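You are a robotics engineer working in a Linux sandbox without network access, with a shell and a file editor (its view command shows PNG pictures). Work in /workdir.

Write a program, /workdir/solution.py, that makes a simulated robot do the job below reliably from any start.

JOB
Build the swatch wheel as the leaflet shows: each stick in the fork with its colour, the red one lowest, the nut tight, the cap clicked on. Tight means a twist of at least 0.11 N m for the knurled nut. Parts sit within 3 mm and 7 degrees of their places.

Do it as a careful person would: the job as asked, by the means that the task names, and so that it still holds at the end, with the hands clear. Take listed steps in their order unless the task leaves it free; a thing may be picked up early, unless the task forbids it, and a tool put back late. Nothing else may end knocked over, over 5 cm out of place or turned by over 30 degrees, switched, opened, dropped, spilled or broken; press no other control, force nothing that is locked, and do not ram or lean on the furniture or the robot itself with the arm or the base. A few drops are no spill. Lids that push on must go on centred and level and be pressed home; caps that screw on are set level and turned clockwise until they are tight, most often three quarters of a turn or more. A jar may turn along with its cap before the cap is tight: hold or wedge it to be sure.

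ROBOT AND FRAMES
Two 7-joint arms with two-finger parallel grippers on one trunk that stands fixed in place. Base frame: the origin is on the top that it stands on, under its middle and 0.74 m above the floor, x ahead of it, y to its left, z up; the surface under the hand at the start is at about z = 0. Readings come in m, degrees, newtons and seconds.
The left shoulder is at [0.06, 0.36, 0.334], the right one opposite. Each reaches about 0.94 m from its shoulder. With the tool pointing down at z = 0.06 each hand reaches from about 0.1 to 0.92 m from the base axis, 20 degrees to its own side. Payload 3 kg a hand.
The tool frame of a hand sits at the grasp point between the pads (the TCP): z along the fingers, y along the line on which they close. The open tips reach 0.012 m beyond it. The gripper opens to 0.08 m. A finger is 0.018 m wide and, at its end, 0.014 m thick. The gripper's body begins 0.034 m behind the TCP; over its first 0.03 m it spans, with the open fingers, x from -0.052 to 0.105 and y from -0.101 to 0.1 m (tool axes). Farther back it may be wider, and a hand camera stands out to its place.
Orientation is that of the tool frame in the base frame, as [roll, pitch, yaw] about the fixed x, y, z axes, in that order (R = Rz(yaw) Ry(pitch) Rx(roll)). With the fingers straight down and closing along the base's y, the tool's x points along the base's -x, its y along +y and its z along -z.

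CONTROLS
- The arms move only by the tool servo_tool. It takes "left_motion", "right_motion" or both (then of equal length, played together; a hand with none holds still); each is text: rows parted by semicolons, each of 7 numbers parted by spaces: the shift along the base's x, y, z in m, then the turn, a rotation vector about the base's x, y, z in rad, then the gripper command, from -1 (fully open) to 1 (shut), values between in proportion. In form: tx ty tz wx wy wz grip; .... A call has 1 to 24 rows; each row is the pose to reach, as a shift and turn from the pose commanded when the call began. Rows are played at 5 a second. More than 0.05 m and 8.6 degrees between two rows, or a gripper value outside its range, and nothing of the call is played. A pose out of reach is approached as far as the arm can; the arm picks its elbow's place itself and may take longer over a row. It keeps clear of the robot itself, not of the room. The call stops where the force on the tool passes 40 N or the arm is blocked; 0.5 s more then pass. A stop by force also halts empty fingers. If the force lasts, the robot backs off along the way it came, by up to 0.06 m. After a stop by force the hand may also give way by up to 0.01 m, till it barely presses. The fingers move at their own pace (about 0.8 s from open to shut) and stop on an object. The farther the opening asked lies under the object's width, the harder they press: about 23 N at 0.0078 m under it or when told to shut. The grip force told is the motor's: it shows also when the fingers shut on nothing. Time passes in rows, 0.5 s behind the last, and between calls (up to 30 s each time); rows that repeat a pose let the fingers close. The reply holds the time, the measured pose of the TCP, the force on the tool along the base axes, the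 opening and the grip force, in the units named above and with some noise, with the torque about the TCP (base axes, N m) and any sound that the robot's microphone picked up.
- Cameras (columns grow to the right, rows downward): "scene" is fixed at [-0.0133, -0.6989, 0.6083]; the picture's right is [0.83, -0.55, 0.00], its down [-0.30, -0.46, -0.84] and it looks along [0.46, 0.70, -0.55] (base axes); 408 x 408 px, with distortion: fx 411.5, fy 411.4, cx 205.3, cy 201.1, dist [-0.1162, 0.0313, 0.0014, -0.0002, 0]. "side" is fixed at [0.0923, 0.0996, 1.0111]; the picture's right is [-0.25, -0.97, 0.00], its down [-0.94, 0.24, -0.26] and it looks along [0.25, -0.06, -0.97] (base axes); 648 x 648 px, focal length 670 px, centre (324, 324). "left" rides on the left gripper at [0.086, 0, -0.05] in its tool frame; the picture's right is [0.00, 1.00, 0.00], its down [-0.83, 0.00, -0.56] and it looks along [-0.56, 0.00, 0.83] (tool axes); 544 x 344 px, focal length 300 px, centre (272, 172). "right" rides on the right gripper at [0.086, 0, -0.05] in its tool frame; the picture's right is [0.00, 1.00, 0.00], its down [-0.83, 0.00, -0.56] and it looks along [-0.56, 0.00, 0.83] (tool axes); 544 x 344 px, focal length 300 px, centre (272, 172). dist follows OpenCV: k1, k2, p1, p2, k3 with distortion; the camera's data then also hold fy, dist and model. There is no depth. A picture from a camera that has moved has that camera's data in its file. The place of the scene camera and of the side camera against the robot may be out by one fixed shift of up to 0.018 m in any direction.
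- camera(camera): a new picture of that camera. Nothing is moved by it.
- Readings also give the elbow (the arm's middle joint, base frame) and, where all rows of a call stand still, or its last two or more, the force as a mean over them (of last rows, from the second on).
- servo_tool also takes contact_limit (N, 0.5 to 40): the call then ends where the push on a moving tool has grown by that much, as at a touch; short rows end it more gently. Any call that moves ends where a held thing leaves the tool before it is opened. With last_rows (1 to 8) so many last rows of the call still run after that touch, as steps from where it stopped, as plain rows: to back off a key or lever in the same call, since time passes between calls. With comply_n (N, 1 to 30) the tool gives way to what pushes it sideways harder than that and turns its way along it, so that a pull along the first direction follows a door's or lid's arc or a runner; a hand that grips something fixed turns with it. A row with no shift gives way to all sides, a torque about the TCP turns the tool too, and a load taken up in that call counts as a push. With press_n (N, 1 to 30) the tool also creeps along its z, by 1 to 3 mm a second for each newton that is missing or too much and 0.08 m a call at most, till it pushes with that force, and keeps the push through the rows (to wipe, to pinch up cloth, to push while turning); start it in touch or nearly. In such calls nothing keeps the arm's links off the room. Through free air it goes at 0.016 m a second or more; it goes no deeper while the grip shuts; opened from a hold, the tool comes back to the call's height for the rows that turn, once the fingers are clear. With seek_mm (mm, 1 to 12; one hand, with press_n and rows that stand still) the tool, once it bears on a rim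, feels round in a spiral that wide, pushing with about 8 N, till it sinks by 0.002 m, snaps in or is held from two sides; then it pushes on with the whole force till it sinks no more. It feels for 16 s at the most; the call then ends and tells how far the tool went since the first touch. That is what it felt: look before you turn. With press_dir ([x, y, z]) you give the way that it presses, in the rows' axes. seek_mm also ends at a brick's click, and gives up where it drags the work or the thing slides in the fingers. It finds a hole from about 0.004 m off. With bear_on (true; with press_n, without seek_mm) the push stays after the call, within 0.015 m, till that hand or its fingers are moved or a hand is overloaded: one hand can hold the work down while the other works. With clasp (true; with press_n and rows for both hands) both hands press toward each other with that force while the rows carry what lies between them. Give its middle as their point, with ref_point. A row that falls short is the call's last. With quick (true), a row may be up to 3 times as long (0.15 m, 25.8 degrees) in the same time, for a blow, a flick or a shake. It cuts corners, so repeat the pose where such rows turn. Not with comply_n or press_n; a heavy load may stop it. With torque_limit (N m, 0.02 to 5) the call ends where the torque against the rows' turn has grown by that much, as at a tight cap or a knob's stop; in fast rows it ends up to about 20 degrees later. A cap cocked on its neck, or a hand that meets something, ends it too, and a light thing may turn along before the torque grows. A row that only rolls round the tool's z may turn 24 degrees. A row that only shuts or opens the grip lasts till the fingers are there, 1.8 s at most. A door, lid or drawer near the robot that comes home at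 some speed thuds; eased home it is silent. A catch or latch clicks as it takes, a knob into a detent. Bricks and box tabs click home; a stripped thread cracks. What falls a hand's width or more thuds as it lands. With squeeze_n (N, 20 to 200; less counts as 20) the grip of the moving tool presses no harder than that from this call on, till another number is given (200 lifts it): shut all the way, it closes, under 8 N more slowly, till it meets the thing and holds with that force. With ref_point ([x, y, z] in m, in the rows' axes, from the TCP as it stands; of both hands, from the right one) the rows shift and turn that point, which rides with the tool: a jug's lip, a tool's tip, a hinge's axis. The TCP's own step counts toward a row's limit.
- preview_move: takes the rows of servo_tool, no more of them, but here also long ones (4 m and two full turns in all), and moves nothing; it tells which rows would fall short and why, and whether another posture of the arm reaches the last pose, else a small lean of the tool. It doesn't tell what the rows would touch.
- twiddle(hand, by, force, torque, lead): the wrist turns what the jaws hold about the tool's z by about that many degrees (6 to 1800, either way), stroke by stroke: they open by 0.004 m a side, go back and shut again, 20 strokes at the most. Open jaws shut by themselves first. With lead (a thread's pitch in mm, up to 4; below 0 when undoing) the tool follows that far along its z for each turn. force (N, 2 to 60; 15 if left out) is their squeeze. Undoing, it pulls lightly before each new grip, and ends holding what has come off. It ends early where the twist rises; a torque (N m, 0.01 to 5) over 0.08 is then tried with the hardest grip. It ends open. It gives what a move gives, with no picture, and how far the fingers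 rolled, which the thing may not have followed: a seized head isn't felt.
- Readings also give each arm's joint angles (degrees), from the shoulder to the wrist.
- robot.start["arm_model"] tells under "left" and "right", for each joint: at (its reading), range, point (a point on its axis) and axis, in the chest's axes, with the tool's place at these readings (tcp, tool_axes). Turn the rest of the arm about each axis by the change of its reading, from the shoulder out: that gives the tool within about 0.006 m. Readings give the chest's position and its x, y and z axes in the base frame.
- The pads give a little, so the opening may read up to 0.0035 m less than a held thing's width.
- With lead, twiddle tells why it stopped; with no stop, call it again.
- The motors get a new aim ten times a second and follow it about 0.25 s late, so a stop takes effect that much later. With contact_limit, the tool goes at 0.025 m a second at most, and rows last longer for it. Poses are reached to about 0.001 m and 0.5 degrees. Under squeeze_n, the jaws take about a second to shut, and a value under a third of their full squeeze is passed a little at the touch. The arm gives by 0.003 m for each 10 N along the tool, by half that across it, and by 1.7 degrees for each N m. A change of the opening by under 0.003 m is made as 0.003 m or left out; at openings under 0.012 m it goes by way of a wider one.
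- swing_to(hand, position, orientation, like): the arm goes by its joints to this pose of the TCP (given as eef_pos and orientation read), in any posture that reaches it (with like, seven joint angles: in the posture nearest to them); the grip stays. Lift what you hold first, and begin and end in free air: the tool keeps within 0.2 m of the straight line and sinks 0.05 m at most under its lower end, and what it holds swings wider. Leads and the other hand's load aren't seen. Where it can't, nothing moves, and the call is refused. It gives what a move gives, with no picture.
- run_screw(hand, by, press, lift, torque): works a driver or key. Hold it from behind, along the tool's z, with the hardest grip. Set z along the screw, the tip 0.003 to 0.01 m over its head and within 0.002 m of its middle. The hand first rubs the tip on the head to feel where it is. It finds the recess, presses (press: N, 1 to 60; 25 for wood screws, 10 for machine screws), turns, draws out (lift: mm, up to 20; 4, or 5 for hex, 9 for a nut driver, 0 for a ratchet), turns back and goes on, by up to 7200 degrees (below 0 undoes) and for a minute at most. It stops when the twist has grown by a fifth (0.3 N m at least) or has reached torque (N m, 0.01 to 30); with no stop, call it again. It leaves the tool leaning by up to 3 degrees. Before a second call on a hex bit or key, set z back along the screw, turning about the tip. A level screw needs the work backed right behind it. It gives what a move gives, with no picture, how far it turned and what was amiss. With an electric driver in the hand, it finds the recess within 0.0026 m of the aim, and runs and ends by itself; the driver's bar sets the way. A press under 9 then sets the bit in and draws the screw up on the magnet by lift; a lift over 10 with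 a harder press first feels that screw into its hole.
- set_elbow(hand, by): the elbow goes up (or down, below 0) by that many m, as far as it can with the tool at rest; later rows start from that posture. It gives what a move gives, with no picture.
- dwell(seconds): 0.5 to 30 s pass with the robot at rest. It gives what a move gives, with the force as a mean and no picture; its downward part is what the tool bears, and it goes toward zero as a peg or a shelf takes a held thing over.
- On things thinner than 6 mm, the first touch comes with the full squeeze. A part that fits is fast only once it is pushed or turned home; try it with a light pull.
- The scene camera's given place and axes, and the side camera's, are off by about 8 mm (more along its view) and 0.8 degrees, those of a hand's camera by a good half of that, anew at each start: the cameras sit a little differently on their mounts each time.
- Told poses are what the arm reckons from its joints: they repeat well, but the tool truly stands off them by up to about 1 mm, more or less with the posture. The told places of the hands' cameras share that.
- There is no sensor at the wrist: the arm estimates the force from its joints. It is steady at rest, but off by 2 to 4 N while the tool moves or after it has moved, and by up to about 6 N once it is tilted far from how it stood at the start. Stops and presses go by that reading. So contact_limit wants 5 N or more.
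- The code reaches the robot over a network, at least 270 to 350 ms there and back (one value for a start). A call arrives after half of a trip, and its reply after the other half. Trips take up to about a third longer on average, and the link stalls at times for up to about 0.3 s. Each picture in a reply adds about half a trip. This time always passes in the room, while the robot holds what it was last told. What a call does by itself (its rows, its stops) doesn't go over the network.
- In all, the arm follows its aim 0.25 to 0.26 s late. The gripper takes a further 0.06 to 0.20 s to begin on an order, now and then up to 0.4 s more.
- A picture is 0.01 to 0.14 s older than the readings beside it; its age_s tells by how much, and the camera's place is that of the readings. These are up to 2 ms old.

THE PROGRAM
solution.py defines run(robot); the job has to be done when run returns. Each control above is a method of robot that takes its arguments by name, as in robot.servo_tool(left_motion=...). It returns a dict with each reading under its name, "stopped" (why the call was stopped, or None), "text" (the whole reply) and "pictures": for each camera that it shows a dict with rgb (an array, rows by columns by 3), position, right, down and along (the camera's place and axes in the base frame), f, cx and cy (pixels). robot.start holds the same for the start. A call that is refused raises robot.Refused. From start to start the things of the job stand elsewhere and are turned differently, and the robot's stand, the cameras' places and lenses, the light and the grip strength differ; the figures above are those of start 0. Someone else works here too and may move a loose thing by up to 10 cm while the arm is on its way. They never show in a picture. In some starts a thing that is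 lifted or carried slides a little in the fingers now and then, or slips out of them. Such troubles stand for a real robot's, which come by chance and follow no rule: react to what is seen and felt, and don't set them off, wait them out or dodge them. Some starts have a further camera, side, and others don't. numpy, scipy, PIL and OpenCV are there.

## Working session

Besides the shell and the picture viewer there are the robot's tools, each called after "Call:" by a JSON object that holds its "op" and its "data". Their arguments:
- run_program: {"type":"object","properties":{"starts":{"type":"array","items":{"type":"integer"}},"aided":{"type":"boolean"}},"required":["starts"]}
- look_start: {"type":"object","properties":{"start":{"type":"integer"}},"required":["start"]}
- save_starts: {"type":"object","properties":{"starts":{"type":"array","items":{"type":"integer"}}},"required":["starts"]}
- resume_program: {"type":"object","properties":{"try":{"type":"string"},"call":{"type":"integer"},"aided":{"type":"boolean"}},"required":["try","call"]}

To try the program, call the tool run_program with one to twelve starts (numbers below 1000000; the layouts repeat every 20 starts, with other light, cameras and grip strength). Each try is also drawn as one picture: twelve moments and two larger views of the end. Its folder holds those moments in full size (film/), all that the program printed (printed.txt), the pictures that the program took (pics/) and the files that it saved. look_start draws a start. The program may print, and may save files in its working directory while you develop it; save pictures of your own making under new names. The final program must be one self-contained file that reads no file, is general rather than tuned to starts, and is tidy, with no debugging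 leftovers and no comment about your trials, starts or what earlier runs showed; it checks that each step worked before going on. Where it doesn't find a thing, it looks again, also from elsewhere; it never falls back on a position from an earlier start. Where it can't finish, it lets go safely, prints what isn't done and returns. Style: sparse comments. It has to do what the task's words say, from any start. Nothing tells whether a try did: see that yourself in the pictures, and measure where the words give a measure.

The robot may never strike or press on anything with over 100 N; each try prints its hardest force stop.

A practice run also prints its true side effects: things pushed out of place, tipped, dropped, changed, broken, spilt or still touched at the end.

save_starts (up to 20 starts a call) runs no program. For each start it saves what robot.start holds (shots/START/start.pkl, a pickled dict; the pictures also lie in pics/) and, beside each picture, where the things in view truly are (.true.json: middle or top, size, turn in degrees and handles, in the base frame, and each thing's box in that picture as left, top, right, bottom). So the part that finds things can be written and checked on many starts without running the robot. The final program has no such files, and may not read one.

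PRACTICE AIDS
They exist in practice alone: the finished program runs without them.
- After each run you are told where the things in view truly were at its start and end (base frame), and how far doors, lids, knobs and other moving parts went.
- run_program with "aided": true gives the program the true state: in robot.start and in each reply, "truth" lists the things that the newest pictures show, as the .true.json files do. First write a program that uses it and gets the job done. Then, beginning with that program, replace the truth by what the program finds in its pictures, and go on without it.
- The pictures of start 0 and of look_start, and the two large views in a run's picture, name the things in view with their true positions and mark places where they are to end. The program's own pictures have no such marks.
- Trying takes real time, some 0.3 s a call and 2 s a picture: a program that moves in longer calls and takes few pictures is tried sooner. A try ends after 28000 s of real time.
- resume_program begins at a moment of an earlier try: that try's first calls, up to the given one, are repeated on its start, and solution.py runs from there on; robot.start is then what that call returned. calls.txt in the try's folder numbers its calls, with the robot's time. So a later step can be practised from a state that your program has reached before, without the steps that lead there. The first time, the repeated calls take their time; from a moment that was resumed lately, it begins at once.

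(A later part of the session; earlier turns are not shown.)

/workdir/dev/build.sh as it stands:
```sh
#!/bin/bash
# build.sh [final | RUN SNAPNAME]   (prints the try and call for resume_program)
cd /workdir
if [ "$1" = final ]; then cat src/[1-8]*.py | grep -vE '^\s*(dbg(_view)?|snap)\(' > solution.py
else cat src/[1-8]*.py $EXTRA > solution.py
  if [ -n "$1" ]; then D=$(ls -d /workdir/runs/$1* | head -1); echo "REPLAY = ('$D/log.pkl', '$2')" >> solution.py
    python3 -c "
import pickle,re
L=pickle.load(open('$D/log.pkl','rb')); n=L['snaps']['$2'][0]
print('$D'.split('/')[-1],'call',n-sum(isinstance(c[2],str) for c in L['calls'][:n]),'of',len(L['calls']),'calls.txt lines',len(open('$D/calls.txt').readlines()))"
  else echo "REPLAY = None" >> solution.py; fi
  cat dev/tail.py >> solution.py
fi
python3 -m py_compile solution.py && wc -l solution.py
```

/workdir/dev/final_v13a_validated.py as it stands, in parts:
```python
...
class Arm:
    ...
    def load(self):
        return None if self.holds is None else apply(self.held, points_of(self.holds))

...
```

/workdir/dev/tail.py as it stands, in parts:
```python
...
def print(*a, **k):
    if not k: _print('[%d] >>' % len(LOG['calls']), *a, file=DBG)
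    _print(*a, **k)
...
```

View /workdir/view/a.png

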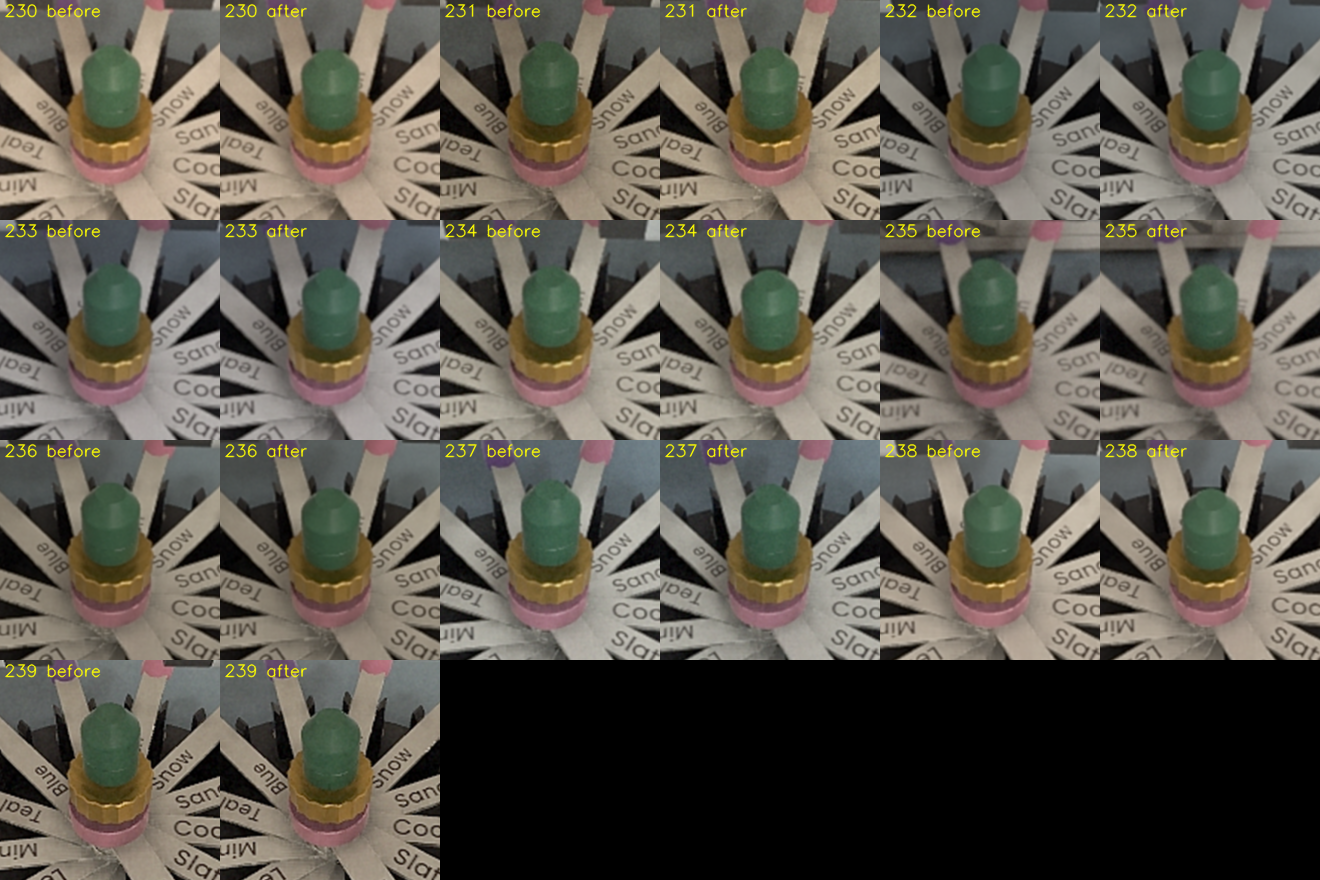

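```bash
cd /workdir; cp -r src dev/src_v13a; sed -n 175,420p src/5_arm.py; dev/build.sh
```

```text
                return None

    def go_on(self, T, **options):
        """A straight move that has to arrive."""
        stopped = self.move(T, **options)
        if stopped:
            raise Trouble('the %s hand did not get through: %s' % (self.side, stopped))

    def touch(self, T, step):
        """Goes toward T until the fingers rest on something, and takes the push off them."""
        self.move(T, step=step, contact_limit=6)
        self.move(shift(*(self.pose - self.aim)[:3, 3]) @ self.aim)

    def rise(self):
        if self.aim[2, 3] < 0.1:
            self.move(above(self.aim, 0.12 - self.aim[2, 3]))

    def back_out(self):
        for T in way_in(self.aim)[1::-1]:
            self.move(T, step=0.01)

    def swings(self, start, end):
        """Cuts a way by the joints into swings in which the tool keeps near a straight line."""
        path = np.array([self.forward(q)[0][:3, 3] for q in np.linspace(start, end, 9)])
        line = np.linspace(path[0], path[-1], 9)
        if length(path - line).max() < 0.12 and path[:, 2].min() > line[:, 2].min() - 0.02:
            return [end]
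        return self.swings(start, (start + end) / 2) + self.swings((start + end) / 2, end)

    def swing(self, T, joints):
        angles = Rotation.from_matrix(T[:3, :3]).as_euler('xyz', degrees=True)
        stopped = self.read(self.robot.swing_to(hand=self.side, position=T[:3, 3].tolist(),
                                                orientation=angles.tolist(), like=joints.tolist()))['stopped']
        self.aim = (self.pose if stopped else T).copy()
        if stopped:
            raise Trouble('the %s arm was stopped on its way: %s' % (self.side, stopped))

    def twiddle(self, degrees):
        """Screws on what is between the fingers. Tells whether the twist rose to TIGHT."""
        reply = self.robot.twiddle(hand=self.side, by=float(degrees), force=12, torque=TIGHT, lead=PITCH * 1e3)
        self.read(reply)
        dbg('twiddle', degrees, reply.get('fingers rolled'), reply.get('strokes'))
        self.aim, self.opening = self.pose.copy(), self.width
        return 'torque asked' in (reply['stopped'] or '')

    def look(self):
        view = View(self.robot.camera(camera=self.side)['pictures'][self.side], self)
        dbg_view(view)
        return view


class Room:
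    """Where things are, and what the arms have to keep clear of."""

    def __init__(self, arms):
        self.arms = arms
        self.base, self.leaflet, self.racks, self.loose, self.stack = None, None, [], {}, 0
        self.on_pin, self.astray = {}, set()  # the heights of the fitted parts; what lies awkwardly
        self.parked, self.last, self.random = set(), arms[0], np.random.default_rng(0)

    def other(self, arm):
        return self.arms[arm is self.arms[0]]

    @property
    def seats(self):
        return [seat(k) for k in range(self.stack)]

    def placed_sticks(self):
        return [self.base @ T for T in self.seats]

    def loose_sticks(self, but=None):
        return [T for name, T in self.loose.items() if name in COLOURS and name != but]

    def scene(self, but):
        """A cloud of all that is known to be there, but one thing."""
        things = [('base', self.base), *zip(ORDER, self.placed_sticks()), *self.loose.items()]
        things += [('rack', T) for T in self.racks] + [(kind, self.base @ shift(z=z)) for kind, z in self.on_pin.items()]
        return np.vstack([np.c_[apply(T, CLOUDS[name][:, :3]), CLOUDS[name][:, 3:]] for name, T in things if name != but])

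    def leaflet_face(self):
        if self.leaflet is None:
            return np.zeros((0, 3))
        up, across = grid(np.linspace(0, 1, 15), np.linspace(-1, 1, 15)).T
        return apply(self.leaflet, np.c_[up * LEAFLET_DEPTH - 0.006, across * (LEAFLET_W / 2 + 0.007), up * LEAFLET_H])

    def is_by_wheel(self, name, T):
        nearest = length((apply(T, points_of(name)) - self.base[:3, 3])[:, :2]).min()
        return nearest < (TIP_END if self.stack else PLATE_R) + 0.01

    def leaflet_gap(self, P):
        if self.leaflet is None:
            return np.maximum(P[:, 2] - LEAFLET_H - 0.02, 0.38 - P[:, 0])
        x, y, z = apply(inv(self.leaflet), P).T
        face = (z * LEAFLET_DEPTH - x * LEAFLET_H) / np.hypot(LEAFLET_H, LEAFLET_DEPTH)
        return np.max([face, abs(y) - LEAFLET_W / 2, z - LEAFLET_H - 0.01], 0)

    def wheel_gap(self, P):
        x, y, z = apply(inv(self.base), P).T
        r = np.hypot(x, y)
        level = FIRST_LEVEL + np.round(-np.degrees(np.arctan2(y, x)) / FORK_STEP) % 13 * STICK_T
        return np.min([np.maximum(r - PLATE_R, z - PLATE_TOP), np.maximum(abs(r - FORK_R) - 0.004, z - level - 0.009),
                       np.maximum(r - 0.004, z - PIN_TOP), self.sticks_gap(P, self.placed_sticks())], 0)

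    @staticmethod
    def sticks_gap(P, sticks):
        return np.min([box_gap(P, sticks, (start, -side, -1), (end, side, top)) for start, end, side, top in (
            (-RING_R, RING_R, RING_R, 0.001), (0, 0.085, STICK_W / 2, 0.001), (0.085, TIP_END, 0.0075, 0.004))], 0)

    def racks_gap(self, P):
        return np.min([box_gap(P, self.racks, (-0.005, -0.025, -1), (0.104, 0.025, -0.011))] +
                      [box_gap(P, self.racks, (x - 0.005, -0.025, -1), (x + 0.005, 0.025, -0.001)) for x in RAILS], 0)

    def things_gap(self, P, but=None):
        """The room round all that lies on the top, but one thing."""
        gaps = [self.racks_gap(P), self.sticks_gap(P, self.loose_sticks(but))]
        for kind, T in self.loose.items():
            if kind in PROFILES and kind != but:
                middle = middle_of(kind, T)
                gaps.append(np.maximum(length(P[:, :2] - middle[:2]) - 0.015, P[:, 2] - middle[2] - 0.011))
        return np.min(gaps if self.base is None else gaps + [self.wheel_gap(P)], 0)

    def robot_gap(self, arm, spheres, swinging=False):
        """The room round the post in the middle and round the stands of both arms."""
        x, y, z, radius = spheres.T
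        gaps = [np.max([x - 0.078, abs(y) - 0.028, abs(z - 0.09) - 0.017], 0) - 0.004,
                np.hypot(x + 0.18 * np.clip(z - 0.11, 0, 1), y) - np.interp(z, (0.08, 0.12), (0.06, 0.045))]
        for other in self.arms:
            stand = np.interp(z, (0.02, 0.045, 0.2, 0.26), (0.09, 0.108, 0.112, 0.13))
            if other is arm:
                stand -= np.select([radius > 0.06, radius > 0], [0.078, 0.008], 0.015)
            elif swinging:
                stand += np.interp(z + radius, (0.08, 0.14), (0, 0.055))
            gaps.append(np.maximum(length(spheres[:, :2] - other.shoulder[:2]) - stand, z - 0.42))
        return np.min(gaps, 0)

    def clearance(self, arm, spheres, beside, target=None):
        """The least room left round an arm's body, beyond the margins.

        beside is the other arm's body. With a target the fingers are reaching in; without, the arm swings.
        With the target ANY, the hand's room among the things has been seen to already.
        """
        P, radius = spheres[:, :3], spheres[:, 3]
        reach = [T[:2, 3] for T in self.racks + list(self.loose.values())] + [(0, 0)]
        walls = np.maximum((0.74, 0.62), np.max(reach, 0) + (0.1, 0.16))
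        margin = np.full(len(P), 0.004 if target else 0.008)
        margin[:FINGER_POINTS] *= target is None
        gaps = [P[:, 2] - margin / 2, self.things_gap(P, target) - margin + (target == ANY) * (radius == 0),
                self.leaflet_gap(P) - (0.003 if target else 0.01),
                (walls - P[:, :2]).min(1), self.robot_gap(arm, spheres, target is None),
                (length(P[:, None] - beside[:, :3]) - beside[:, 3]).min(1) - 0.04]
        return float((np.min(gaps, 0) - radius).min())

    def reach(self, arm, poses, opening, target=None):
        """The posture for the first of these poses from which all of them are in reach and clear.

        Gives it with its cost, or None.
        """
        best, beside = None, self.other(arm).home_body
        targets, hands = [None] + [target] * len(poses), [hand_body(T, opening) for T in poses]
        if any(self.clearance(arm, hand, beside, s) < 0 for hand, s in list(zip(hands, targets))[::-1]):
            return None
        tight = min((self.robot_gap(arm, hand) - hand[:, 3]).min() for hand in hands)
        narrow = min((self.leaflet_gap(hand[:, :3]) - hand[:, 3]).min() for hand in hands)
        far = length(poses[0][:2, 3] - arm.shoulder[:2])
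        extra = 100 * max(0.0, 0.02 - tight) + 800 * max(0.0, 0.01 - narrow) + 5 * max(0.0, far - 0.55)
        for first, _ in arm.postures(poses[0]):
            q, cost = first, 0.0
            for T, s in zip(poses, targets):
                result = arm.solve(T, q)
                if not result or self.clearance(arm, arm.body(result[0], opening), beside, s) < 0:
                    break
                q, cost = result[0], max(cost, result[1])
            else:
                if best is None or cost + extra < best[1]:
                    best = first, cost + extra
        return best

    def route(self, arm, end, direct):
        """A clear way to a posture, as a list of postures; failing the direct one, by random ones between."""
        def room(q):
            body = arm.body(q, arm.opening, load)
            return min(self.clearance(arm, body, beside), body[:FINGER_POINTS, 2].min() - floor)

        def is_clear(a, b):
            count = int(abs(b - a).max() / 5) + 4
            postures, least = np.linspace(a, b, count), np.linspace(min(0, room(a)), min(0, room(b)), count) - 0.002
            return all(room(postures[i]) > least[i] for i in self.random.permutation(count))

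        start, load, beside = arm.joints, arm.load, self.other(arm).body(self.other(arm).joints, 0.08)
        floor = min(0.085, *(arm.forward(q)[0][2, 3] - 0.035 for q in (start, end)))
        if direct and is_clear(start, end):
            return [end]
        heads, tails = [], []
        for stray in np.linspace(0.2, 1.2, 500):
            via = start + self.random.random() * (end - start)
            via = via + stray * (self.random.random() * (arm.home_joints - via) + self.random.normal(0, 15, 7))
            if np.min([via - arm.limits[:, 0], arm.limits[:, 1] - via]) > 10 and room(via) > 0.005:
                head, tail = is_clear(start, via), is_clear(via, end)
                if head and tail:
                    return [via, end]
                for a, b in [(via, q) for q in tails[-8:] if head] + [(q, via) for q in heads[-8:] if tail]:
                    if is_clear(a, b):
                        return [a, b, end]
                heads, tails = heads + [via] * head, tails + [via] * tail
        raise Trouble('the %s arm finds no clear way' % arm.side)

    def travel(self, arm, T, joints):
        """Brings the tool through free air to T, in that posture."""
        for attempt in range(8):
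            route = self.route(arm, joints, direct=not attempt)
            dbg('route', len(route)) if len(route) > 1 else 0
            try:
                for q in [q for leg in zip([arm.joints] + route, route) for q in arm.swings(*leg)]:
                    arm.swing(T if q is joints else arm.forward(q)[0], q)
                return
            except arm.robot.Refused as refusal:
                dbg('refused', refusal)
                reason = refusal
        raise Trouble('the %s arm cannot swing there: %s' % (arm.side, reason))

    def park(self, arm):
        if arm not in self.parked:
            arm.rise()
            self.travel(arm, arm.home, arm.home_joints)
            self.parked.add(arm)

    def go(self, arm, T, joints=None, alone=True):
        """Takes the arm to T; with alone, the other one gets out of its way first."""
        if joints is None:
            found = self.reach(arm, [T], arm.opening)
            if found is None:
                raise Trouble('a place is out of reach of the %s arm' % arm.side)
            joints = found[0]
        if alone:
            self.park(self.other(arm))
        self.parked.discard(arm)
        self.last = arm
        arm.rise()
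        self.travel(arm, T, joints)


2507 solution.py
```

Call:
{"op": "run_program", "data": {"starts": [234,231], "aided": true}}

```text
start 234: the program ran to its end; ended at 1258 s after 619 calls; force stops 2, the hardest at 40 N; side effects: none; picture: runs/068_start234/film.png
truly, at the start (base frame, m): hub collar middle [0.177, 0.19, 0.006], turned 117.0 degrees; red display stick middle [0.319, 0.455, 0.018], turned 35.0 degrees; orange display stick middle [0.413, -0.014, 0.018], turned -7.0 degrees; yellow display stick middle [0.265, 0.534, 0.018], turned 35.0 degrees; green display stick middle [0.355, 0.403, 0.018], turned 35.0 degrees; teal display stick middle [0.405, -0.078, 0.018], turned -7.0 degrees; blue display stick middle [0.301, 0.482, 0.018], turned 35.0 degrees; purple display stick middle [0.417, 0.017, 0.018], turned -7.0 degrees; pink display stick middle [0.398, -0.141, 0.018], turned -7.0 degrees; white display stick middle [0.337, 0.429, 0.018], turned 35.0 degrees; beige display stick middle [0.409, -0.046, 0.018], turned -7.0 degrees; brown display stick middle [0.283, 0.508, 0.018], turned 35.0 degrees; grey display stick middle [0.374, 0.376, 0.018], turned 35.0 degrees; black display stick middle [0.402, -0.11, 0.018], turned -7.0 degrees; hub washer middle [0.56, 0.516, 0.004], turned 162.0 degrees; knurled nut middle [0.156, -0.162, 0.006], turned -172.0 degrees
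truly, at the end (base frame, m): hub collar middle [0.369, 0.152, 0.018], turned 14.0 degrees; red display stick middle [0.313, 0.152, 0.026], turned -179.0 degrees; orange display stick middle [0.32, 0.177, 0.028], turned 153.0 degrees; yellow display stick middle [0.336, 0.197, 0.03], turned 126.0 degrees; green display stick middle [0.362, 0.207, 0.032], turned 97.0 degrees; teal display stick middle [0.388, 0.204, 0.034], turned 70.0 degrees; blue display stick middle [0.411, 0.189, 0.037], turned 42.0 degrees; purple display stick middle [0.423, 0.166, 0.039], turned 15.0 degrees; pink display stick middle [0.423, 0.139, 0.041], turned -13.0 degrees; white display stick middle [0.411, 0.115, 0.043], turned -41.0 degrees; beige display stick middle [0.389, 0.1, 0.045], turned -69.0 degrees; brown display stick middle [0.363, 0.096, 0.047], turned -96.0 degrees; grey display stick middle [0.338, 0.106, 0.049], turned -124.0 degrees; black display stick middle [0.32, 0.125, 0.051], turned -152.0 degrees; hub washer middle [0.369, 0.152, 0.053], turned 156.0 degrees; knurled nut middle [0.369, 0.152, 0.065], turned -23.0 degrees
The swatch wheel is built.
calls 619 views 156 cpu 143

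start 231: the program ran to its end; ended at 1395 s after 655 calls; force stops 0; side effects: none; picture: runs/068_start231/film.png
truly, at the start (base frame, m): hub collar middle [0.292, 0.125, 0.006], turned 82.0 degrees; red display stick middle [0.451, 0.225, 0.018], turned -24.0 degrees; orange display stick middle [0.357, -0.288, 0.018], turned 8.0 degrees; yellow display stick middle [0.49, 0.313, 0.018], turned -24.0 degrees; green display stick middle [0.425, 0.167, 0.018], turned -24.0 degrees; teal display stick middle [0.365, -0.352, 0.018], turned 8.0 degrees; blue display stick middle [0.464, 0.254, 0.018], turned -24.0 degrees; purple display stick middle [0.352, -0.257, 0.018], turned 8.0 degrees; pink display stick middle [0.374, -0.415, 0.018], turned 8.0 degrees; white display stick middle [0.438, 0.196, 0.018], turned -24.0 degrees; beige display stick middle [0.361, -0.32, 0.018], turned 8.0 degrees; brown display stick middle [0.477, 0.283, 0.018], turned -24.0 degrees; grey display stick middle [0.412, 0.137, 0.018], turned -24.0 degrees; black display stick middle [0.369, -0.384, 0.018], turned 8.0 degrees; hub washer middle [0.108, 0.091, 0.004], turned 2.0 degrees; knurled nut middle [0.121, -0.155, 0.006], turned 16.0 degrees
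truly, at the end (base frame, m): hub collar middle [0.37, -0.049, 0.018], turned 82.0 degrees; red display stick middle [0.314, -0.049, 0.026], turned 180.0 degrees; orange display stick middle [0.321, -0.023, 0.028], turned 152.0 degrees; yellow display stick middle [0.338, -0.003, 0.03], turned 125.0 degrees; green display stick middle [0.363, 0.006, 0.032], turned 97.0 degrees; teal display stick middle [0.39, 0.003, 0.034], turned 70.0 degrees; blue display stick middle [0.412, -0.012, 0.037], turned 41.0 degrees; purple display stick middle [0.424, -0.035, 0.039], turned 14.0 degrees; pink display stick middle [0.424, -0.062, 0.041], turned -14.0 degrees; white display stick middle [0.412, -0.086, 0.043], turned -41.0 degrees; beige display stick middle [0.39, -0.101, 0.045], turned -69.0 degrees; brown display stick middle [0.363, -0.104, 0.047], turned -97.0 degrees; grey display stick middle [0.339, -0.094, 0.049], turned -125.0 degrees; black display stick middle [0.321, -0.074, 0.051], turned -152.0 degrees; hub washer middle [0.37, -0.048, 0.053], turned 143.0 degrees; knurled nut middle [0.37, -0.049, 0.065], turned 156.0 degrees
Setback: the collar is not where it was
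The swatch wheel is built.
calls 655 views 161 cpu 124
```

```bash
cd /workdir; ls runs/068_start234; grep -n -i -B7 -A4 "40 N\|passed\|overload" runs/068_start234/dbg.txt | cut -c1-230 | head -80
```

```text
calls.txt
dbg.txt
film
film.png
log.pkl
pics
printed.txt
solution.py
151-[111]   l [ 156.2 -161.5   16.1] w 0.0238 F [ 0.  -0.2  0.5] q [  66.8   32.7   11.4  128.3   26.6   19.8 -108.8] 
152-[112]   l [ 156.6 -161.8   36.2] w 0.0238 F [-0.6 -0.5 -0.5] q [  66.8   29.6   11.2  129.3   25.9   21.8 -107.5] 
153-[113]   l [ 173.7 -155.2  115.8] w 0.0238 F [ 0.7 -0.9 -0.3] q [  66.7   17.7    8.7  131.9   24.    31.6 -105.6] 
154-[114]   l [ 196.  -133.7  114.6] w 0.0238 F [ 0.4 -1.2 -0.3] q [ 67.2  14.9   7.  138.1  29.9  22.7 -88.6] 
155-[115]   l [ 196.3 -133.8  114.7] w 0.0238 F [ 0.3 -1.1 -0.3] q [ 67.1  14.9   7.  138.1  30.   22.8 -88.7] 
156-[116]   l [ 182.1 -147.5   29.2] w 0.0238 F [ 0.4 -0.6  0.7] q [ 65.2  29.6  11.9 133.2  33.9  12.4 -92.8] 
157-[117]   l [ 180.4 -150.5   16. ] w 0.0238 F [ 0.9 -1.9  4.1] q [ 64.8  32.   12.6 132.   34.   11.  -93.1] 
158:[118]   l [ 180.2 -150.1   14.7] w 0.0347 F [-0.3  0.   2.8] q [ 64.9  32.2  12.6 131.9  33.9  11.1 -93.1] stopped in row 1 (left hand): the force on the tool passed its limit at 40 N (the readings are from after the stop); th
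159-[119]   l [ 196.9 -133.7  114.3] w 0.0374 F [ 0.6 -1.5  1.1] q [ 64.3  15.    9.5 138.2  28.6  22.5 -87.8] 
160-[119] ==== STEP ready cap
161-[120]   l [477.4  77.7 440.2] w 0.0374 F [-0.4 -0.9  0.7] q [ 24.9 -12.4   4.3 117.5  14.1  72.8 -74.1] 
162-[121]   l [279.6 419.7 700.2] w 0.0374 F [-0.3 -0.2 -0.1] q [-13.3 -39.7  -0.8  96.9  -0.5 122.9 -59.2] 
--
264-[199] view 43 check_grip
265-[199] held red [-0.01 -0.    0.06] [-0.03 -0.01  0.05] 0.9468 [-0.17  0.02  0.59] [-0.02 -0.    0.  ] 0.9596 0.2245 
266-[200]   l [321.  150.8  89.5] w 0.0101 F [-0.4 -1.  -0.6] q [ 62.4   0.6 -32.9 167.4 -54.4   5.5 -96.5] 
267-[200] hover [ 0.07 -0.78 82.47]
268-[201]   l [321.3 150.2  73.6] w 0.0101 F [-0.3 -0.2  0.6] q [ 63.    6.  -34.2 165.3 -61.1   1.5 -89.7] 
269-[202] view 44 thread_stick
270-[202] tipped [ 3. -1.] 0.8832 0.5017
271:[203]   l [320.9 150.7  49.7] w 0.0101 F [ 0.4 -1.5 -1.2] q [ 74.7  16.6 -45.8 162.1 -68.5  -7.7 -80.1] stopped in row 11 (left hand): the force on the tool passed its limit at 40 N (the readings are from after the stop); the 
272-[204]   l [321.  151.2  50.6] w 0.0157 F [-0.2  1.5  2.8] q [ 74.5  16.3 -45.8 162.2 -68.6  -7.7 -80.3] 
273-[205]   l [320.8 150.6 124.9] w 0.0164 F [ 0.2 -0.5  0.1] q [  65.9  -11.   -35.7  169.7  -46.7   14.9 -104.9] 
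274-[206] view 45 fit
275-[206] base [369.64 148.95  -0.25] [-0.    0.    0.23] 0.9677
```

```bash
cd /workdir; grep -n "refused" runs/068_start23*/dbg.txt runs/066*/dbg.txt | cut -c1-200 | awk -F: '{print $1}' | uniq -c; grep -h "refused" runs/068_start23*/dbg.txt runs/066*/dbg.txt | sed 's/^[^r]*refused//' | sort | uniq -c | sort -rn | head; cat dev/tail.py | head -120
```

```text
      1 runs/068_start231/dbg.txt
      9 runs/066_start327/dbg.txt
      1 runs/066_start330/dbg.txt
     16 runs/066_start331/dbg.txt
     27  it found no way there; nothing moved


import pickle, sys, time, traceback
np.set_printoptions(precision=2, suppress=True, linewidth=200)
LOG = dict(calls=[], views=[])
import io
DBG = io.StringIO()
_print = print
def print(*a, **k):
    if not k: _print('[%d] >>' % len(LOG['calls']), *a, file=DBG)
    _print(*a, **k)
def dbg(*a):
    print('[%d]' % len(LOG['calls']), *[round(v, 4) if isinstance(v, float) else v for v in a], file=DBG)
def dbg_view(v):
    f = sys._getframe(2)
    LOG['views'].append(dict(call=len(LOG['calls']) - 1, side=v.arm.side, tool=v.tool, width=v.width, mount=v.arm.mount, gains=v.arm.gains, tag='%s:%d' % (f.f_code.co_name, f.f_lineno)))
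    dbg('view', len(LOG['views']) - 1, f.f_code.co_name)
class Recorder:
    def __init__(s, robot, start):
        s.robot, s.Refused, s.start = robot, robot.Refused, start
        LOG['start'] = start
    def __getattr__(s, name):
        def call(**kw):
            try: r = getattr(s.robot, name)(**kw)
            except s.Refused as e: r = str(e)
            LOG['calls'].append((name, kw, r))
            if isinstance(r, str): raise s.Refused(r)
            return r
        return call
class _P(pickle.Pickler):
    def persistent_id(s, o):
        if isinstance(o, Recorder): return 'robot'
        if isinstance(o, type) and o.__name__ in ('Job', 'Arm', 'Room', 'View', 'Lookout', 'Planner', 'Grasp', 'Plan'): return o.__name__
    def reducer_override(s, o):
        if type(o).__name__ in ('Job', 'Arm', 'Room', 'View', 'Lookout', 'Planner'): return object.__new__, (type(o),), o.__dict__
        return NotImplemented
def freeze(job):
    f = io.BytesIO(); _P(f).dump(job); return f.getvalue()
def thaw(data, robot):
    class U(pickle.Unpickler):
        def persistent_load(s, p): return robot if p == 'robot' else globals()[p]
    return U(io.BytesIO(data)).load()
LOG['snaps'] = {}
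def snap(job, name):
    LOG['snaps'][name] = (len(LOG['calls']), len(LOG['views']), freeze(job)); dbg('==== STEP', name)
_attempt, _steps, _init = Job.attempt, Job.steps, Job.__init__
def label(step):
    w = step.title.split()
    return {'find': 'survey', 'lay': 'ready ' + w[2], 'fit': w[2], 'tighten': 'tighten', 'click': 'press', 'clear': 'end', 'see': 'forks'}[w[0]]
def attempt(self, step):
    snap(self, label(step)); return _attempt(self, step)
Job.attempt = attempt
_run = run
def run(robot):
    old = pickle.load(open(REPLAY[0], 'rb')) if REPLAY else None
    rec = Recorder(robot, old['start'] if old else robot.start)
    if old:
        n, nv, data = old['snaps'][REPLAY[1]]
        LOG['calls'], LOG['views'] = old['calls'][:n], old['views'][:nv]
        def init(self, robot):
            _init(self, robot); other = thaw(data, robot)
            for a, b in list(zip(self.room.arms, other.room.arms)) + [(getattr(self, n), getattr(other, n)) for n in ('room', 'lookout', 'planner')]:
                for k, v in a.__dict__.items(): b.__dict__.setdefault(k, v)
            self.__dict__.update(other.__dict__)
        def steps(self):
            S = list(_steps(self)); names = [label(s) for s in S]
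            S = S[names.index(REPLAY[1]):]
            return [s for s in S[:globals().get('STEPS', 99)]]
        Job.__init__, Job.steps = init, steps
    try: _run(rec)
    except Exception: print(traceback.format_exc()[-600:])
    finally:
        pickle.dump(LOG, open('log.pkl', 'wb')); open('dbg.txt', 'w').write(DBG.getvalue())
        print('calls', len(LOG['calls']), 'views', len(LOG['views']), 'cpu', round(time.process_time()))
Grasp.__new__.__defaults__=(None,)
```

```bash
cd /workdir; python3 - <<'EOF'
import pickle
L=pickle.load(open('runs/068_start234/log.pkl','rb'))
for i in (116,117,202):
    n,kw,r=L['calls'][i]; print(i,n,{k:(v[-160:] if isinstance(v,str) else v) for k,v in kw.items()}); print(r['text'][:1100]); print()
print(L['start']['arm_model']['left']['range'])
EOF
grep -h "passed its limit" runs/0*/dbg.txt | cut -c1-175 | head -50
```

```text
116 servo_tool {'left_motion': '000 -0.000000 1.000000; -0.002471 -0.002471 -0.015000 -0.000000 0.000000 -0.000000 1.000000; -0.002471 -0.002471 -0.015000 -0.000000 0.000000 -0.000000 1.000000', 'contact_limit': 8}
time: 278.2
left_eef_pos: [0.1804, -0.1505, 0.016]
left_orientation: [180.0, 14.8, 44.8]
left_contact_force: [0.9, -1.9, 4.1]
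left_ft_torque: [0.15, -0.12, 0.04]
left_gripper_width: 0.0238
left_gripper_force: 20.7
left_joint angles: [64.8, 32.0, 12.6, 132.0, 34.0, 11.0, -93.1]
left_elbow: [0.1439, 0.139, 0.5589]
right_eef_pos: [0.2802, -0.4202, 0.6998]
right_orientation: [179.9, 0.1, -135.0]
right_contact_force: [2.9, -0.1, 0.6]
right_ft_torque: [-0.09, 0.3, -0.08]
right_gripper_width: 0.0308
right_gripper_force: 0.1
right_joint angles: [-13.2, -39.6, -0.8, 97.0, -0.5, 122.8, -59.2]
right_elbow: [-0.075, -0.3299, 0.63]
left joints allow a turn about the tool's z of: [190.0, -230.0]
chest position: [0.0, -0.0001, 0.3342]
chest axes: [[1.0, 0.0, 0.0], [0.0, 1.0, 0.0], [0.0, 0.0, 1.0]]

117 servo_tool {'left_motion': '0.000000 0.000000 0.000000 -0.000000 0.000000 -0.000000 0.055000; 0.000000 0.000000 0.000000 -0.000000 0.000000 -0.000000 0.055000'}
time: 279.4
left_eef_pos: [0.1802, -0.1501, 0.0147]
left_orientation: [-179.9, 14.7, 44.8]
left_contact_force: [-0.3, 0.0, 2.8]
left_mean force: [0.34, -0.14, 6.74]
left_ft_torque: [0.11, -0.13, -0.02]
left_gripper_width: 0.0347
left_gripper_force: 0.1
left_joint angles: [64.9, 32.2, 12.6, 131.9, 33.9, 11.1, -93.1]
left_elbow: [0.1442, 0.1382, 0.5591]
right_eef_pos: [0.2802, -0.4202, 0.6998]
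right_orientation: [179.9, 0.1, -135.0]
right_contact_force: [3.0, -0.1, 0.5]
right_mean force: [2.94, -0.07, 0.64]
right_ft_torque: [-0.11, 0.31, -0.06]
right_gripper_width: 0.0308
right_gripper_force: 0.0
right_joint angles: [-13.2, -39.6, -0.8, 97.0, -0.5, 122.8, -59.2]
right_elbow: [-0.075, -0.3299, 0.63]
left joints allow a turn about the tool's z of: [190.0, -230.0]
chest position: [0.0, -0.0001, 0.3342]
chest axes: [[1.0, 0.0, 0.0], [0.0, 1.0, 0.0], [0.0, 0.0, 1.0]]
stops so far: 1, the hardest at 40 N
stopped in row 1 (left hand): the force on the tool passed its limit at 40 N (the readings are from after the stop); the commanded pose is now the measured one

202 servo_tool {'left_motion': '000 -0.000000 1.000000; -0.000002 -0.000001 -0.035041 -0.000000 0.000000 -0.000000 1.000000; -0.000002 -0.000001 -0.035041 -0.000000 0.000000 -0.000000 1.000000', 'contact_limit': 8}
time: 445.9
left_eef_pos: [0.3209, 0.1507, 0.0497]
left_orientation: [179.4, -10.0, 0.0]
left_contact_force: [0.4, -1.5, -1.2]
left_ft_torque: [0.07, -0.08, -0.02]
left_gripper_width: 0.0101
left_gripper_force: 20.9
left_joint angles: [74.7, 16.6, -45.8, 162.1, -68.5, -7.7, -80.1]
left_elbow: [0.1548, 0.235, 0.62]
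right_eef_pos: [0.2802, -0.4201, 0.7]
right_orientation: [-180.0, 0.1, -135.1]
right_contact_force: [1.6, -0.5, 0.9]
right_ft_torque: [-0.01, 0.29, 0.04]
right_gripper_width: 0.0255
right_gripper_force: 0.1
right_joint angles: [-13.3, -39.7, -0.8, 96.9, -0.5, 122.7, -59.1]
right_elbow: [-0.075, -0.3289, 0.63]
left joints allow a turn about the tool's z of: [230.0, -360.0]
chest position: [0.0, -0.0001, 0.3342]
chest axes: [[1.0, 0.0, 0.0], [0.0, 1.0, 0.0], [0.0, 0.0, 1.0]]
stops so far: 2, the hardest at 40 N
stopped in row 11 (left hand): the force on the tool passed its limit at 40 N (the readings are from after the stop); the commanded pose is now the measured one

[[-164.0, 164.0], [-99.0, 99.0], [-164.0, 164.0], [6.0, 174.0], [-164.0, 164.0], [-33.0, 179.0], [-209.0, 119.0]]
[416]   r [481.3  79.3  14.1] w 0.0242 F [ 0.   0.1 -1.3] q [  43.8   40.4    2.3  111.6   -3.3   28.1 -171.5] stopped in row 2 (right hand): the force on the tool passed its 
[552]   r [ 367.9 -149.9  105.3] w 0.0 F [ 1.   1.2 -0.2] q [ 34.2   0.3   0.  161.   -0.5  18.8  34.7] stopped in row 13 (right hand): the force on the tool passed its limit 
[293]   r [194.1  59.7  12.2] w 0.0192 F [ 1.  -0.2  2.3] q [ 71.5  25.2   0.5 145.5  -1.3   9.3  73.6] stopped in row 2 (right hand): the force on the tool passed its limit a
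[364]   r [179.  134.5  12.3] w 0.0098 F [0.8 0.6 1.6] q [ 74.3  30.7   1.7 132.8  -3.2  16.6 -11.4] stopped in row 1 (right hand): the force on the tool passed its limit at 4
[136]   r [320.  -99.9  45.2] w 0.0166 F [-3.6 -1.3  1.2] q [ 48.6  13.1  -4.  160.6  -5.8   5.1  50.1] stopped in row 5 (right hand): the force on the tool passed its limit a
[291]   r [ 419.6 -470.4   14.1] w 0.0402 F [ 2.4  1.2 -0.1] q [ -8.   20.9  -3.9 156.   21.6   3.5 -93. ] stopped in row 1 (right hand): the force on the tool passed its limi
[774]   l [291.5  33.9  82.9] w 0.0017 F [-0.4  0.7  2.9] q [ 50.6  11.2   3.3 146.1   2.5  37.2   5.8] stopped in row 3 (left hand): the force on the tool passed its limit at
[774] >> Setback the left hand did not get through: stopped in row 3 (left hand): the force on the tool passed its limit at 40 N (the readings are from after the stop); the co
[779]   l [296.6  34.4 107.1] w 0.0017 F [3.4 0.6 0.9] q [ 50.1   7.8   3.3 145.7   2.3  41.3   6.5] stopped in row 2 (left hand): the force on the tool passed its limit at 40
[779] >> Setback the left hand did not get through: stopped in row 2 (left hand): the force on the tool passed its limit at 40 N (the readings are from after the stop); the co
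[783]   l [296.4  34.8 103.4] w 0.0017 F [ 1.9 -0.3  2.5] q [ 49.8   8.4   3.4 145.5   2.5  41.2   6.2] stopped in row 2 (left hand): the force on the tool passed its limit at
[783] >> Setback the left hand did not get through: stopped in row 2 (left hand): the force on the tool passed its limit at 40 N (the readings are from after the stop); the co
[787]   l [296.4  34.7 106.4] w 0.0017 F [ 1.5 -1.2  1.7] q [ 49.7   8.    3.6 145.4   2.5  41.7   6.2] stopped in row 2 (left hand): the force on the tool passed its limit at
[787] >> Setback: the left hand did not get through: stopped in row 2 (left hand): the force on the tool passed its limit at 40 N (the readings are from after the stop); the c
[791]   l [295.5  35.6 102.3] w 0.0017 F [ 1.3 -0.9  0.1] q [ 49.7   8.5   3.7 145.5   2.1  41.3   6.6] stopped in row 2 (left hand): the force on the tool passed its limit at
[791] >> Setback: the left hand did not get through: stopped in row 2 (left hand): the force on the tool passed its limit at 40 N (the readings are from after the stop); the c
[795]   l [291.6  43.2  67.8] w 0.0017 F [ 1.  -1.1  1.8] q [ 52.7  13.1   0.7 146.9   3.3  35.    5.5] stopped in row 4 (left hand): the force on the tool passed its limit at
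[795] >> Setback: the left hand did not get through: stopped in row 4 (left hand): the force on the tool passed its limit at 40 N (the readings are from after the stop); the c
[590]   l [191.8  11.   12. ] w 0.0099 F [ 2.5 -0.1  0.5] q [ 68.5  20.9   0.3 157.2  -2.3   1.9 -64.3] stopped in row 1 (left hand): the force on the tool passed its limit at
[901]   l [433.6 239.6  12. ] w 0.0099 F [ 2.4 -1.5  2.5] q [ 18.7  22.   -0.4 153.9   2.1   4.1  15.4] stopped in row 1 (left hand): the force on the tool passed its limit at
[775]   l [ 312.8 -103.5   47.7] w 0.0014 F [ 1.6 -1.2  0.3] q [ 66.7  26.9  -8.  135.  -36.5   7.7 -30.8] stopped in row 1 (left hand): the force on the tool passed its limit
[114]   l [ 179.3 -149.9   14.5] w 0.0391 F [0.5 2.1 0.5] q [ 64.3  32.3  13.3 132.1  34.3  10.5 -93.2] stopped in row 1 (left hand): the force on the tool passed its limit at
[916]   l [378.6 534.2 143.2] w 0.0795 F [1.3 0.8 0. ] q [-25.2   1.9  -4.1 145.6   1.8  57.1  -7.6] stopped (left hand): the force on the tool passed its limit at 40 N (the r
[570]   r [360.   47.8  12.5] w 0.01 F [-1.   1.9  1.8] q [ 51.9  30.4   1.4 133.2  -3.   16.4 -34.1] stopped in row 9 (right hand): the force on the tool passed its limit at 
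[428]   l [482.4 120.3  18.1] w 0.0264 F [ 0.1 -1.7  0.4] q [ 25.8  29.4   2.7 130.2   8.4  31.3  20.8] stopped in row 1 (left hand): the force on the tool passed its limit at
[118]   l [ 180.2 -150.1   14.7] w 0.0347 F [-0.3  0.   2.8] q [ 64.9  32.2  12.6 131.9  33.9  11.1 -93.1] stopped in row 1 (left hand): the force on the tool passed its limit
[203]   l [320.9 150.7  49.7] w 0.0101 F [ 0.4 -1.5 -1.2] q [ 74.7  16.6 -45.8 162.1 -68.5  -7.7 -80.1] stopped in row 11 (left hand): the force on the tool passed its limit a
```

```bash
cd /workdir; grep -n -B3 -A2 "refused" runs/066_start327/dbg.txt runs/068_start231/dbg.txt runs/066_start330/dbg.txt | cut -c1-190 | head -70
```

```text
runs/066_start327/dbg.txt-217-[164]   r [ 467.1 -381.4   37.3] w 0.0157 F [-0.4 -0.8  0.6] q [  20.6   22.6  -14.8  141.3  139.2    7.  -135.4] 
runs/066_start327/dbg.txt-218-[165]   r [ 441.1 -384.   117.2] w 0.0157 F [0.3 0.6 0.4] q [  12.2    4.3   -2.6  153.1  114.5   -1.9 -110.1] 
runs/066_start327/dbg.txt-219-[165] route 2
runs/066_start327/dbg.txt:220:[166] refused it found no way there; nothing moved
runs/066_start327/dbg.txt-221-[166] route 2
runs/066_start327/dbg.txt:222:[167] refused it found no way there; nothing moved
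runs/066_start327/dbg.txt-223-[167] route 2
runs/066_start327/dbg.txt:224:[168] refused it found no way there; nothing moved
runs/066_start327/dbg.txt-225-[168] route 2
runs/066_start327/dbg.txt-226-[169]   r [ 622.2 -373.   232.8] w 0.0157 F [ 0.3 -1.4 -0.5] q [  2.    4.9  -6.9 134.   72.8  32.9 -70.1] 
--
runs/066_start327/dbg.txt-599-[459]   l [ 325.4 -360.4   44.4] w 0.0102 F [ 0.1  0.1 -2.9] q [62.7 71.5  6.1 46.1 13.6 70.5 63.5] 
runs/066_start327/dbg.txt-600-[460]   l [ 349.8 -359.2  124.6] w 0.0102 F [-0.3  1.6 -1.1] q [61.1 67.6  6.1 41.5 13.  79.2 64.3] 
runs/066_start327/dbg.txt-601-[460] route 2
runs/066_start327/dbg.txt:602:[461] refused it found no way there; nothing moved
runs/066_start327/dbg.txt-603-[461] route 2
runs/066_start327/dbg.txt:604:[462] refused it found no way there; nothing moved
runs/066_start327/dbg.txt-605-[462] route 2
runs/066_start327/dbg.txt:606:[463] refused it found no way there; nothing moved
runs/066_start327/dbg.txt-607-[463] route 2
runs/066_start327/dbg.txt:608:[464] refused it found no way there; nothing moved
runs/066_start327/dbg.txt-609-[464] route 2
runs/066_start327/dbg.txt:610:[465] refused it found no way there; nothing moved
runs/066_start327/dbg.txt-611-[465] route 2
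runs/066_start327/dbg.txt:612:[466] refused it found no way there; nothing moved
runs/066_start327/dbg.txt-613-[466] route 2
runs/066_start327/dbg.txt-614-[467]   l [ 398.1 -236.8  107.8] w 0.0102 F [-1.2 -1.3 -0.5] q [ 61.8  40.5  -0.1  93.   -9.2  48.3 -23.8] 
--
runs/068_start231/dbg.txt-77-[63] leaflet [ 0.58 -0.04  0.  ] -4.0
runs/068_start231/dbg.txt-78-[64]   l [500.4 209.9 531.6] w 0.0799 F [ 0.7 -0.7 -2. ] q [ 22.9 -19.9   0.8 112.3 -12.   82.5 -85.5] 
runs/068_start231/dbg.txt-79-[65]   l [281.1 420.1 700.4] w 0.0799 F [-0.5 -1.5  0.2] q [-13.5 -39.5  -0.7  96.8  -0.5 122.8 -59.2] 
runs/068_start231/dbg.txt:80:[66] refused it found no way there; nothing moved
runs/068_start231/dbg.txt-81-[66] route 2
runs/068_start231/dbg.txt-82-[67]   r [ 303.  -376.   689.8] w 0.0799 F [-0.9 -2.5 -1. ] q [-12.3 -39.3   7.1  98.9  -3.9 120.1 -56.4] 
--
runs/066_start330/dbg.txt-310-[240]   l [216.  276.9  17. ] w 0.0167 F [ 0.2 -3.5  1. ] q [ 20.3  17.8  13.9 163.  -28.   45.5   5.6] 
runs/066_start330/dbg.txt-311-[241]   l [216.2 276.6  36.4] w 0.0167 F [-0.6 -3.6  0.3] q [ 19.6  12.7  15.9 164.6 -24.4  48.2   2.6] 
runs/066_start330/dbg.txt-312-[242]   l [242.8 234.4 117.1] w 0.0167 F [-0.5 -2.8  0.3] q [ 21.2  -1.6  21.3 159.5 -10.9  65.2  -6.9] 
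runs/066_start330/dbg.txt:313:[243] refused it found no way there; nothing moved
runs/066_start330/dbg.txt-314-[243] route 2
runs/066_start330/dbg.txt-315-[244]   l [437.8 388.2 154.7] w 0.0167 F [ 0.  -0.5  0.2] q [ -11.1   -3.1    0.3  151.2   27.8   47.6 -121.5] 
```

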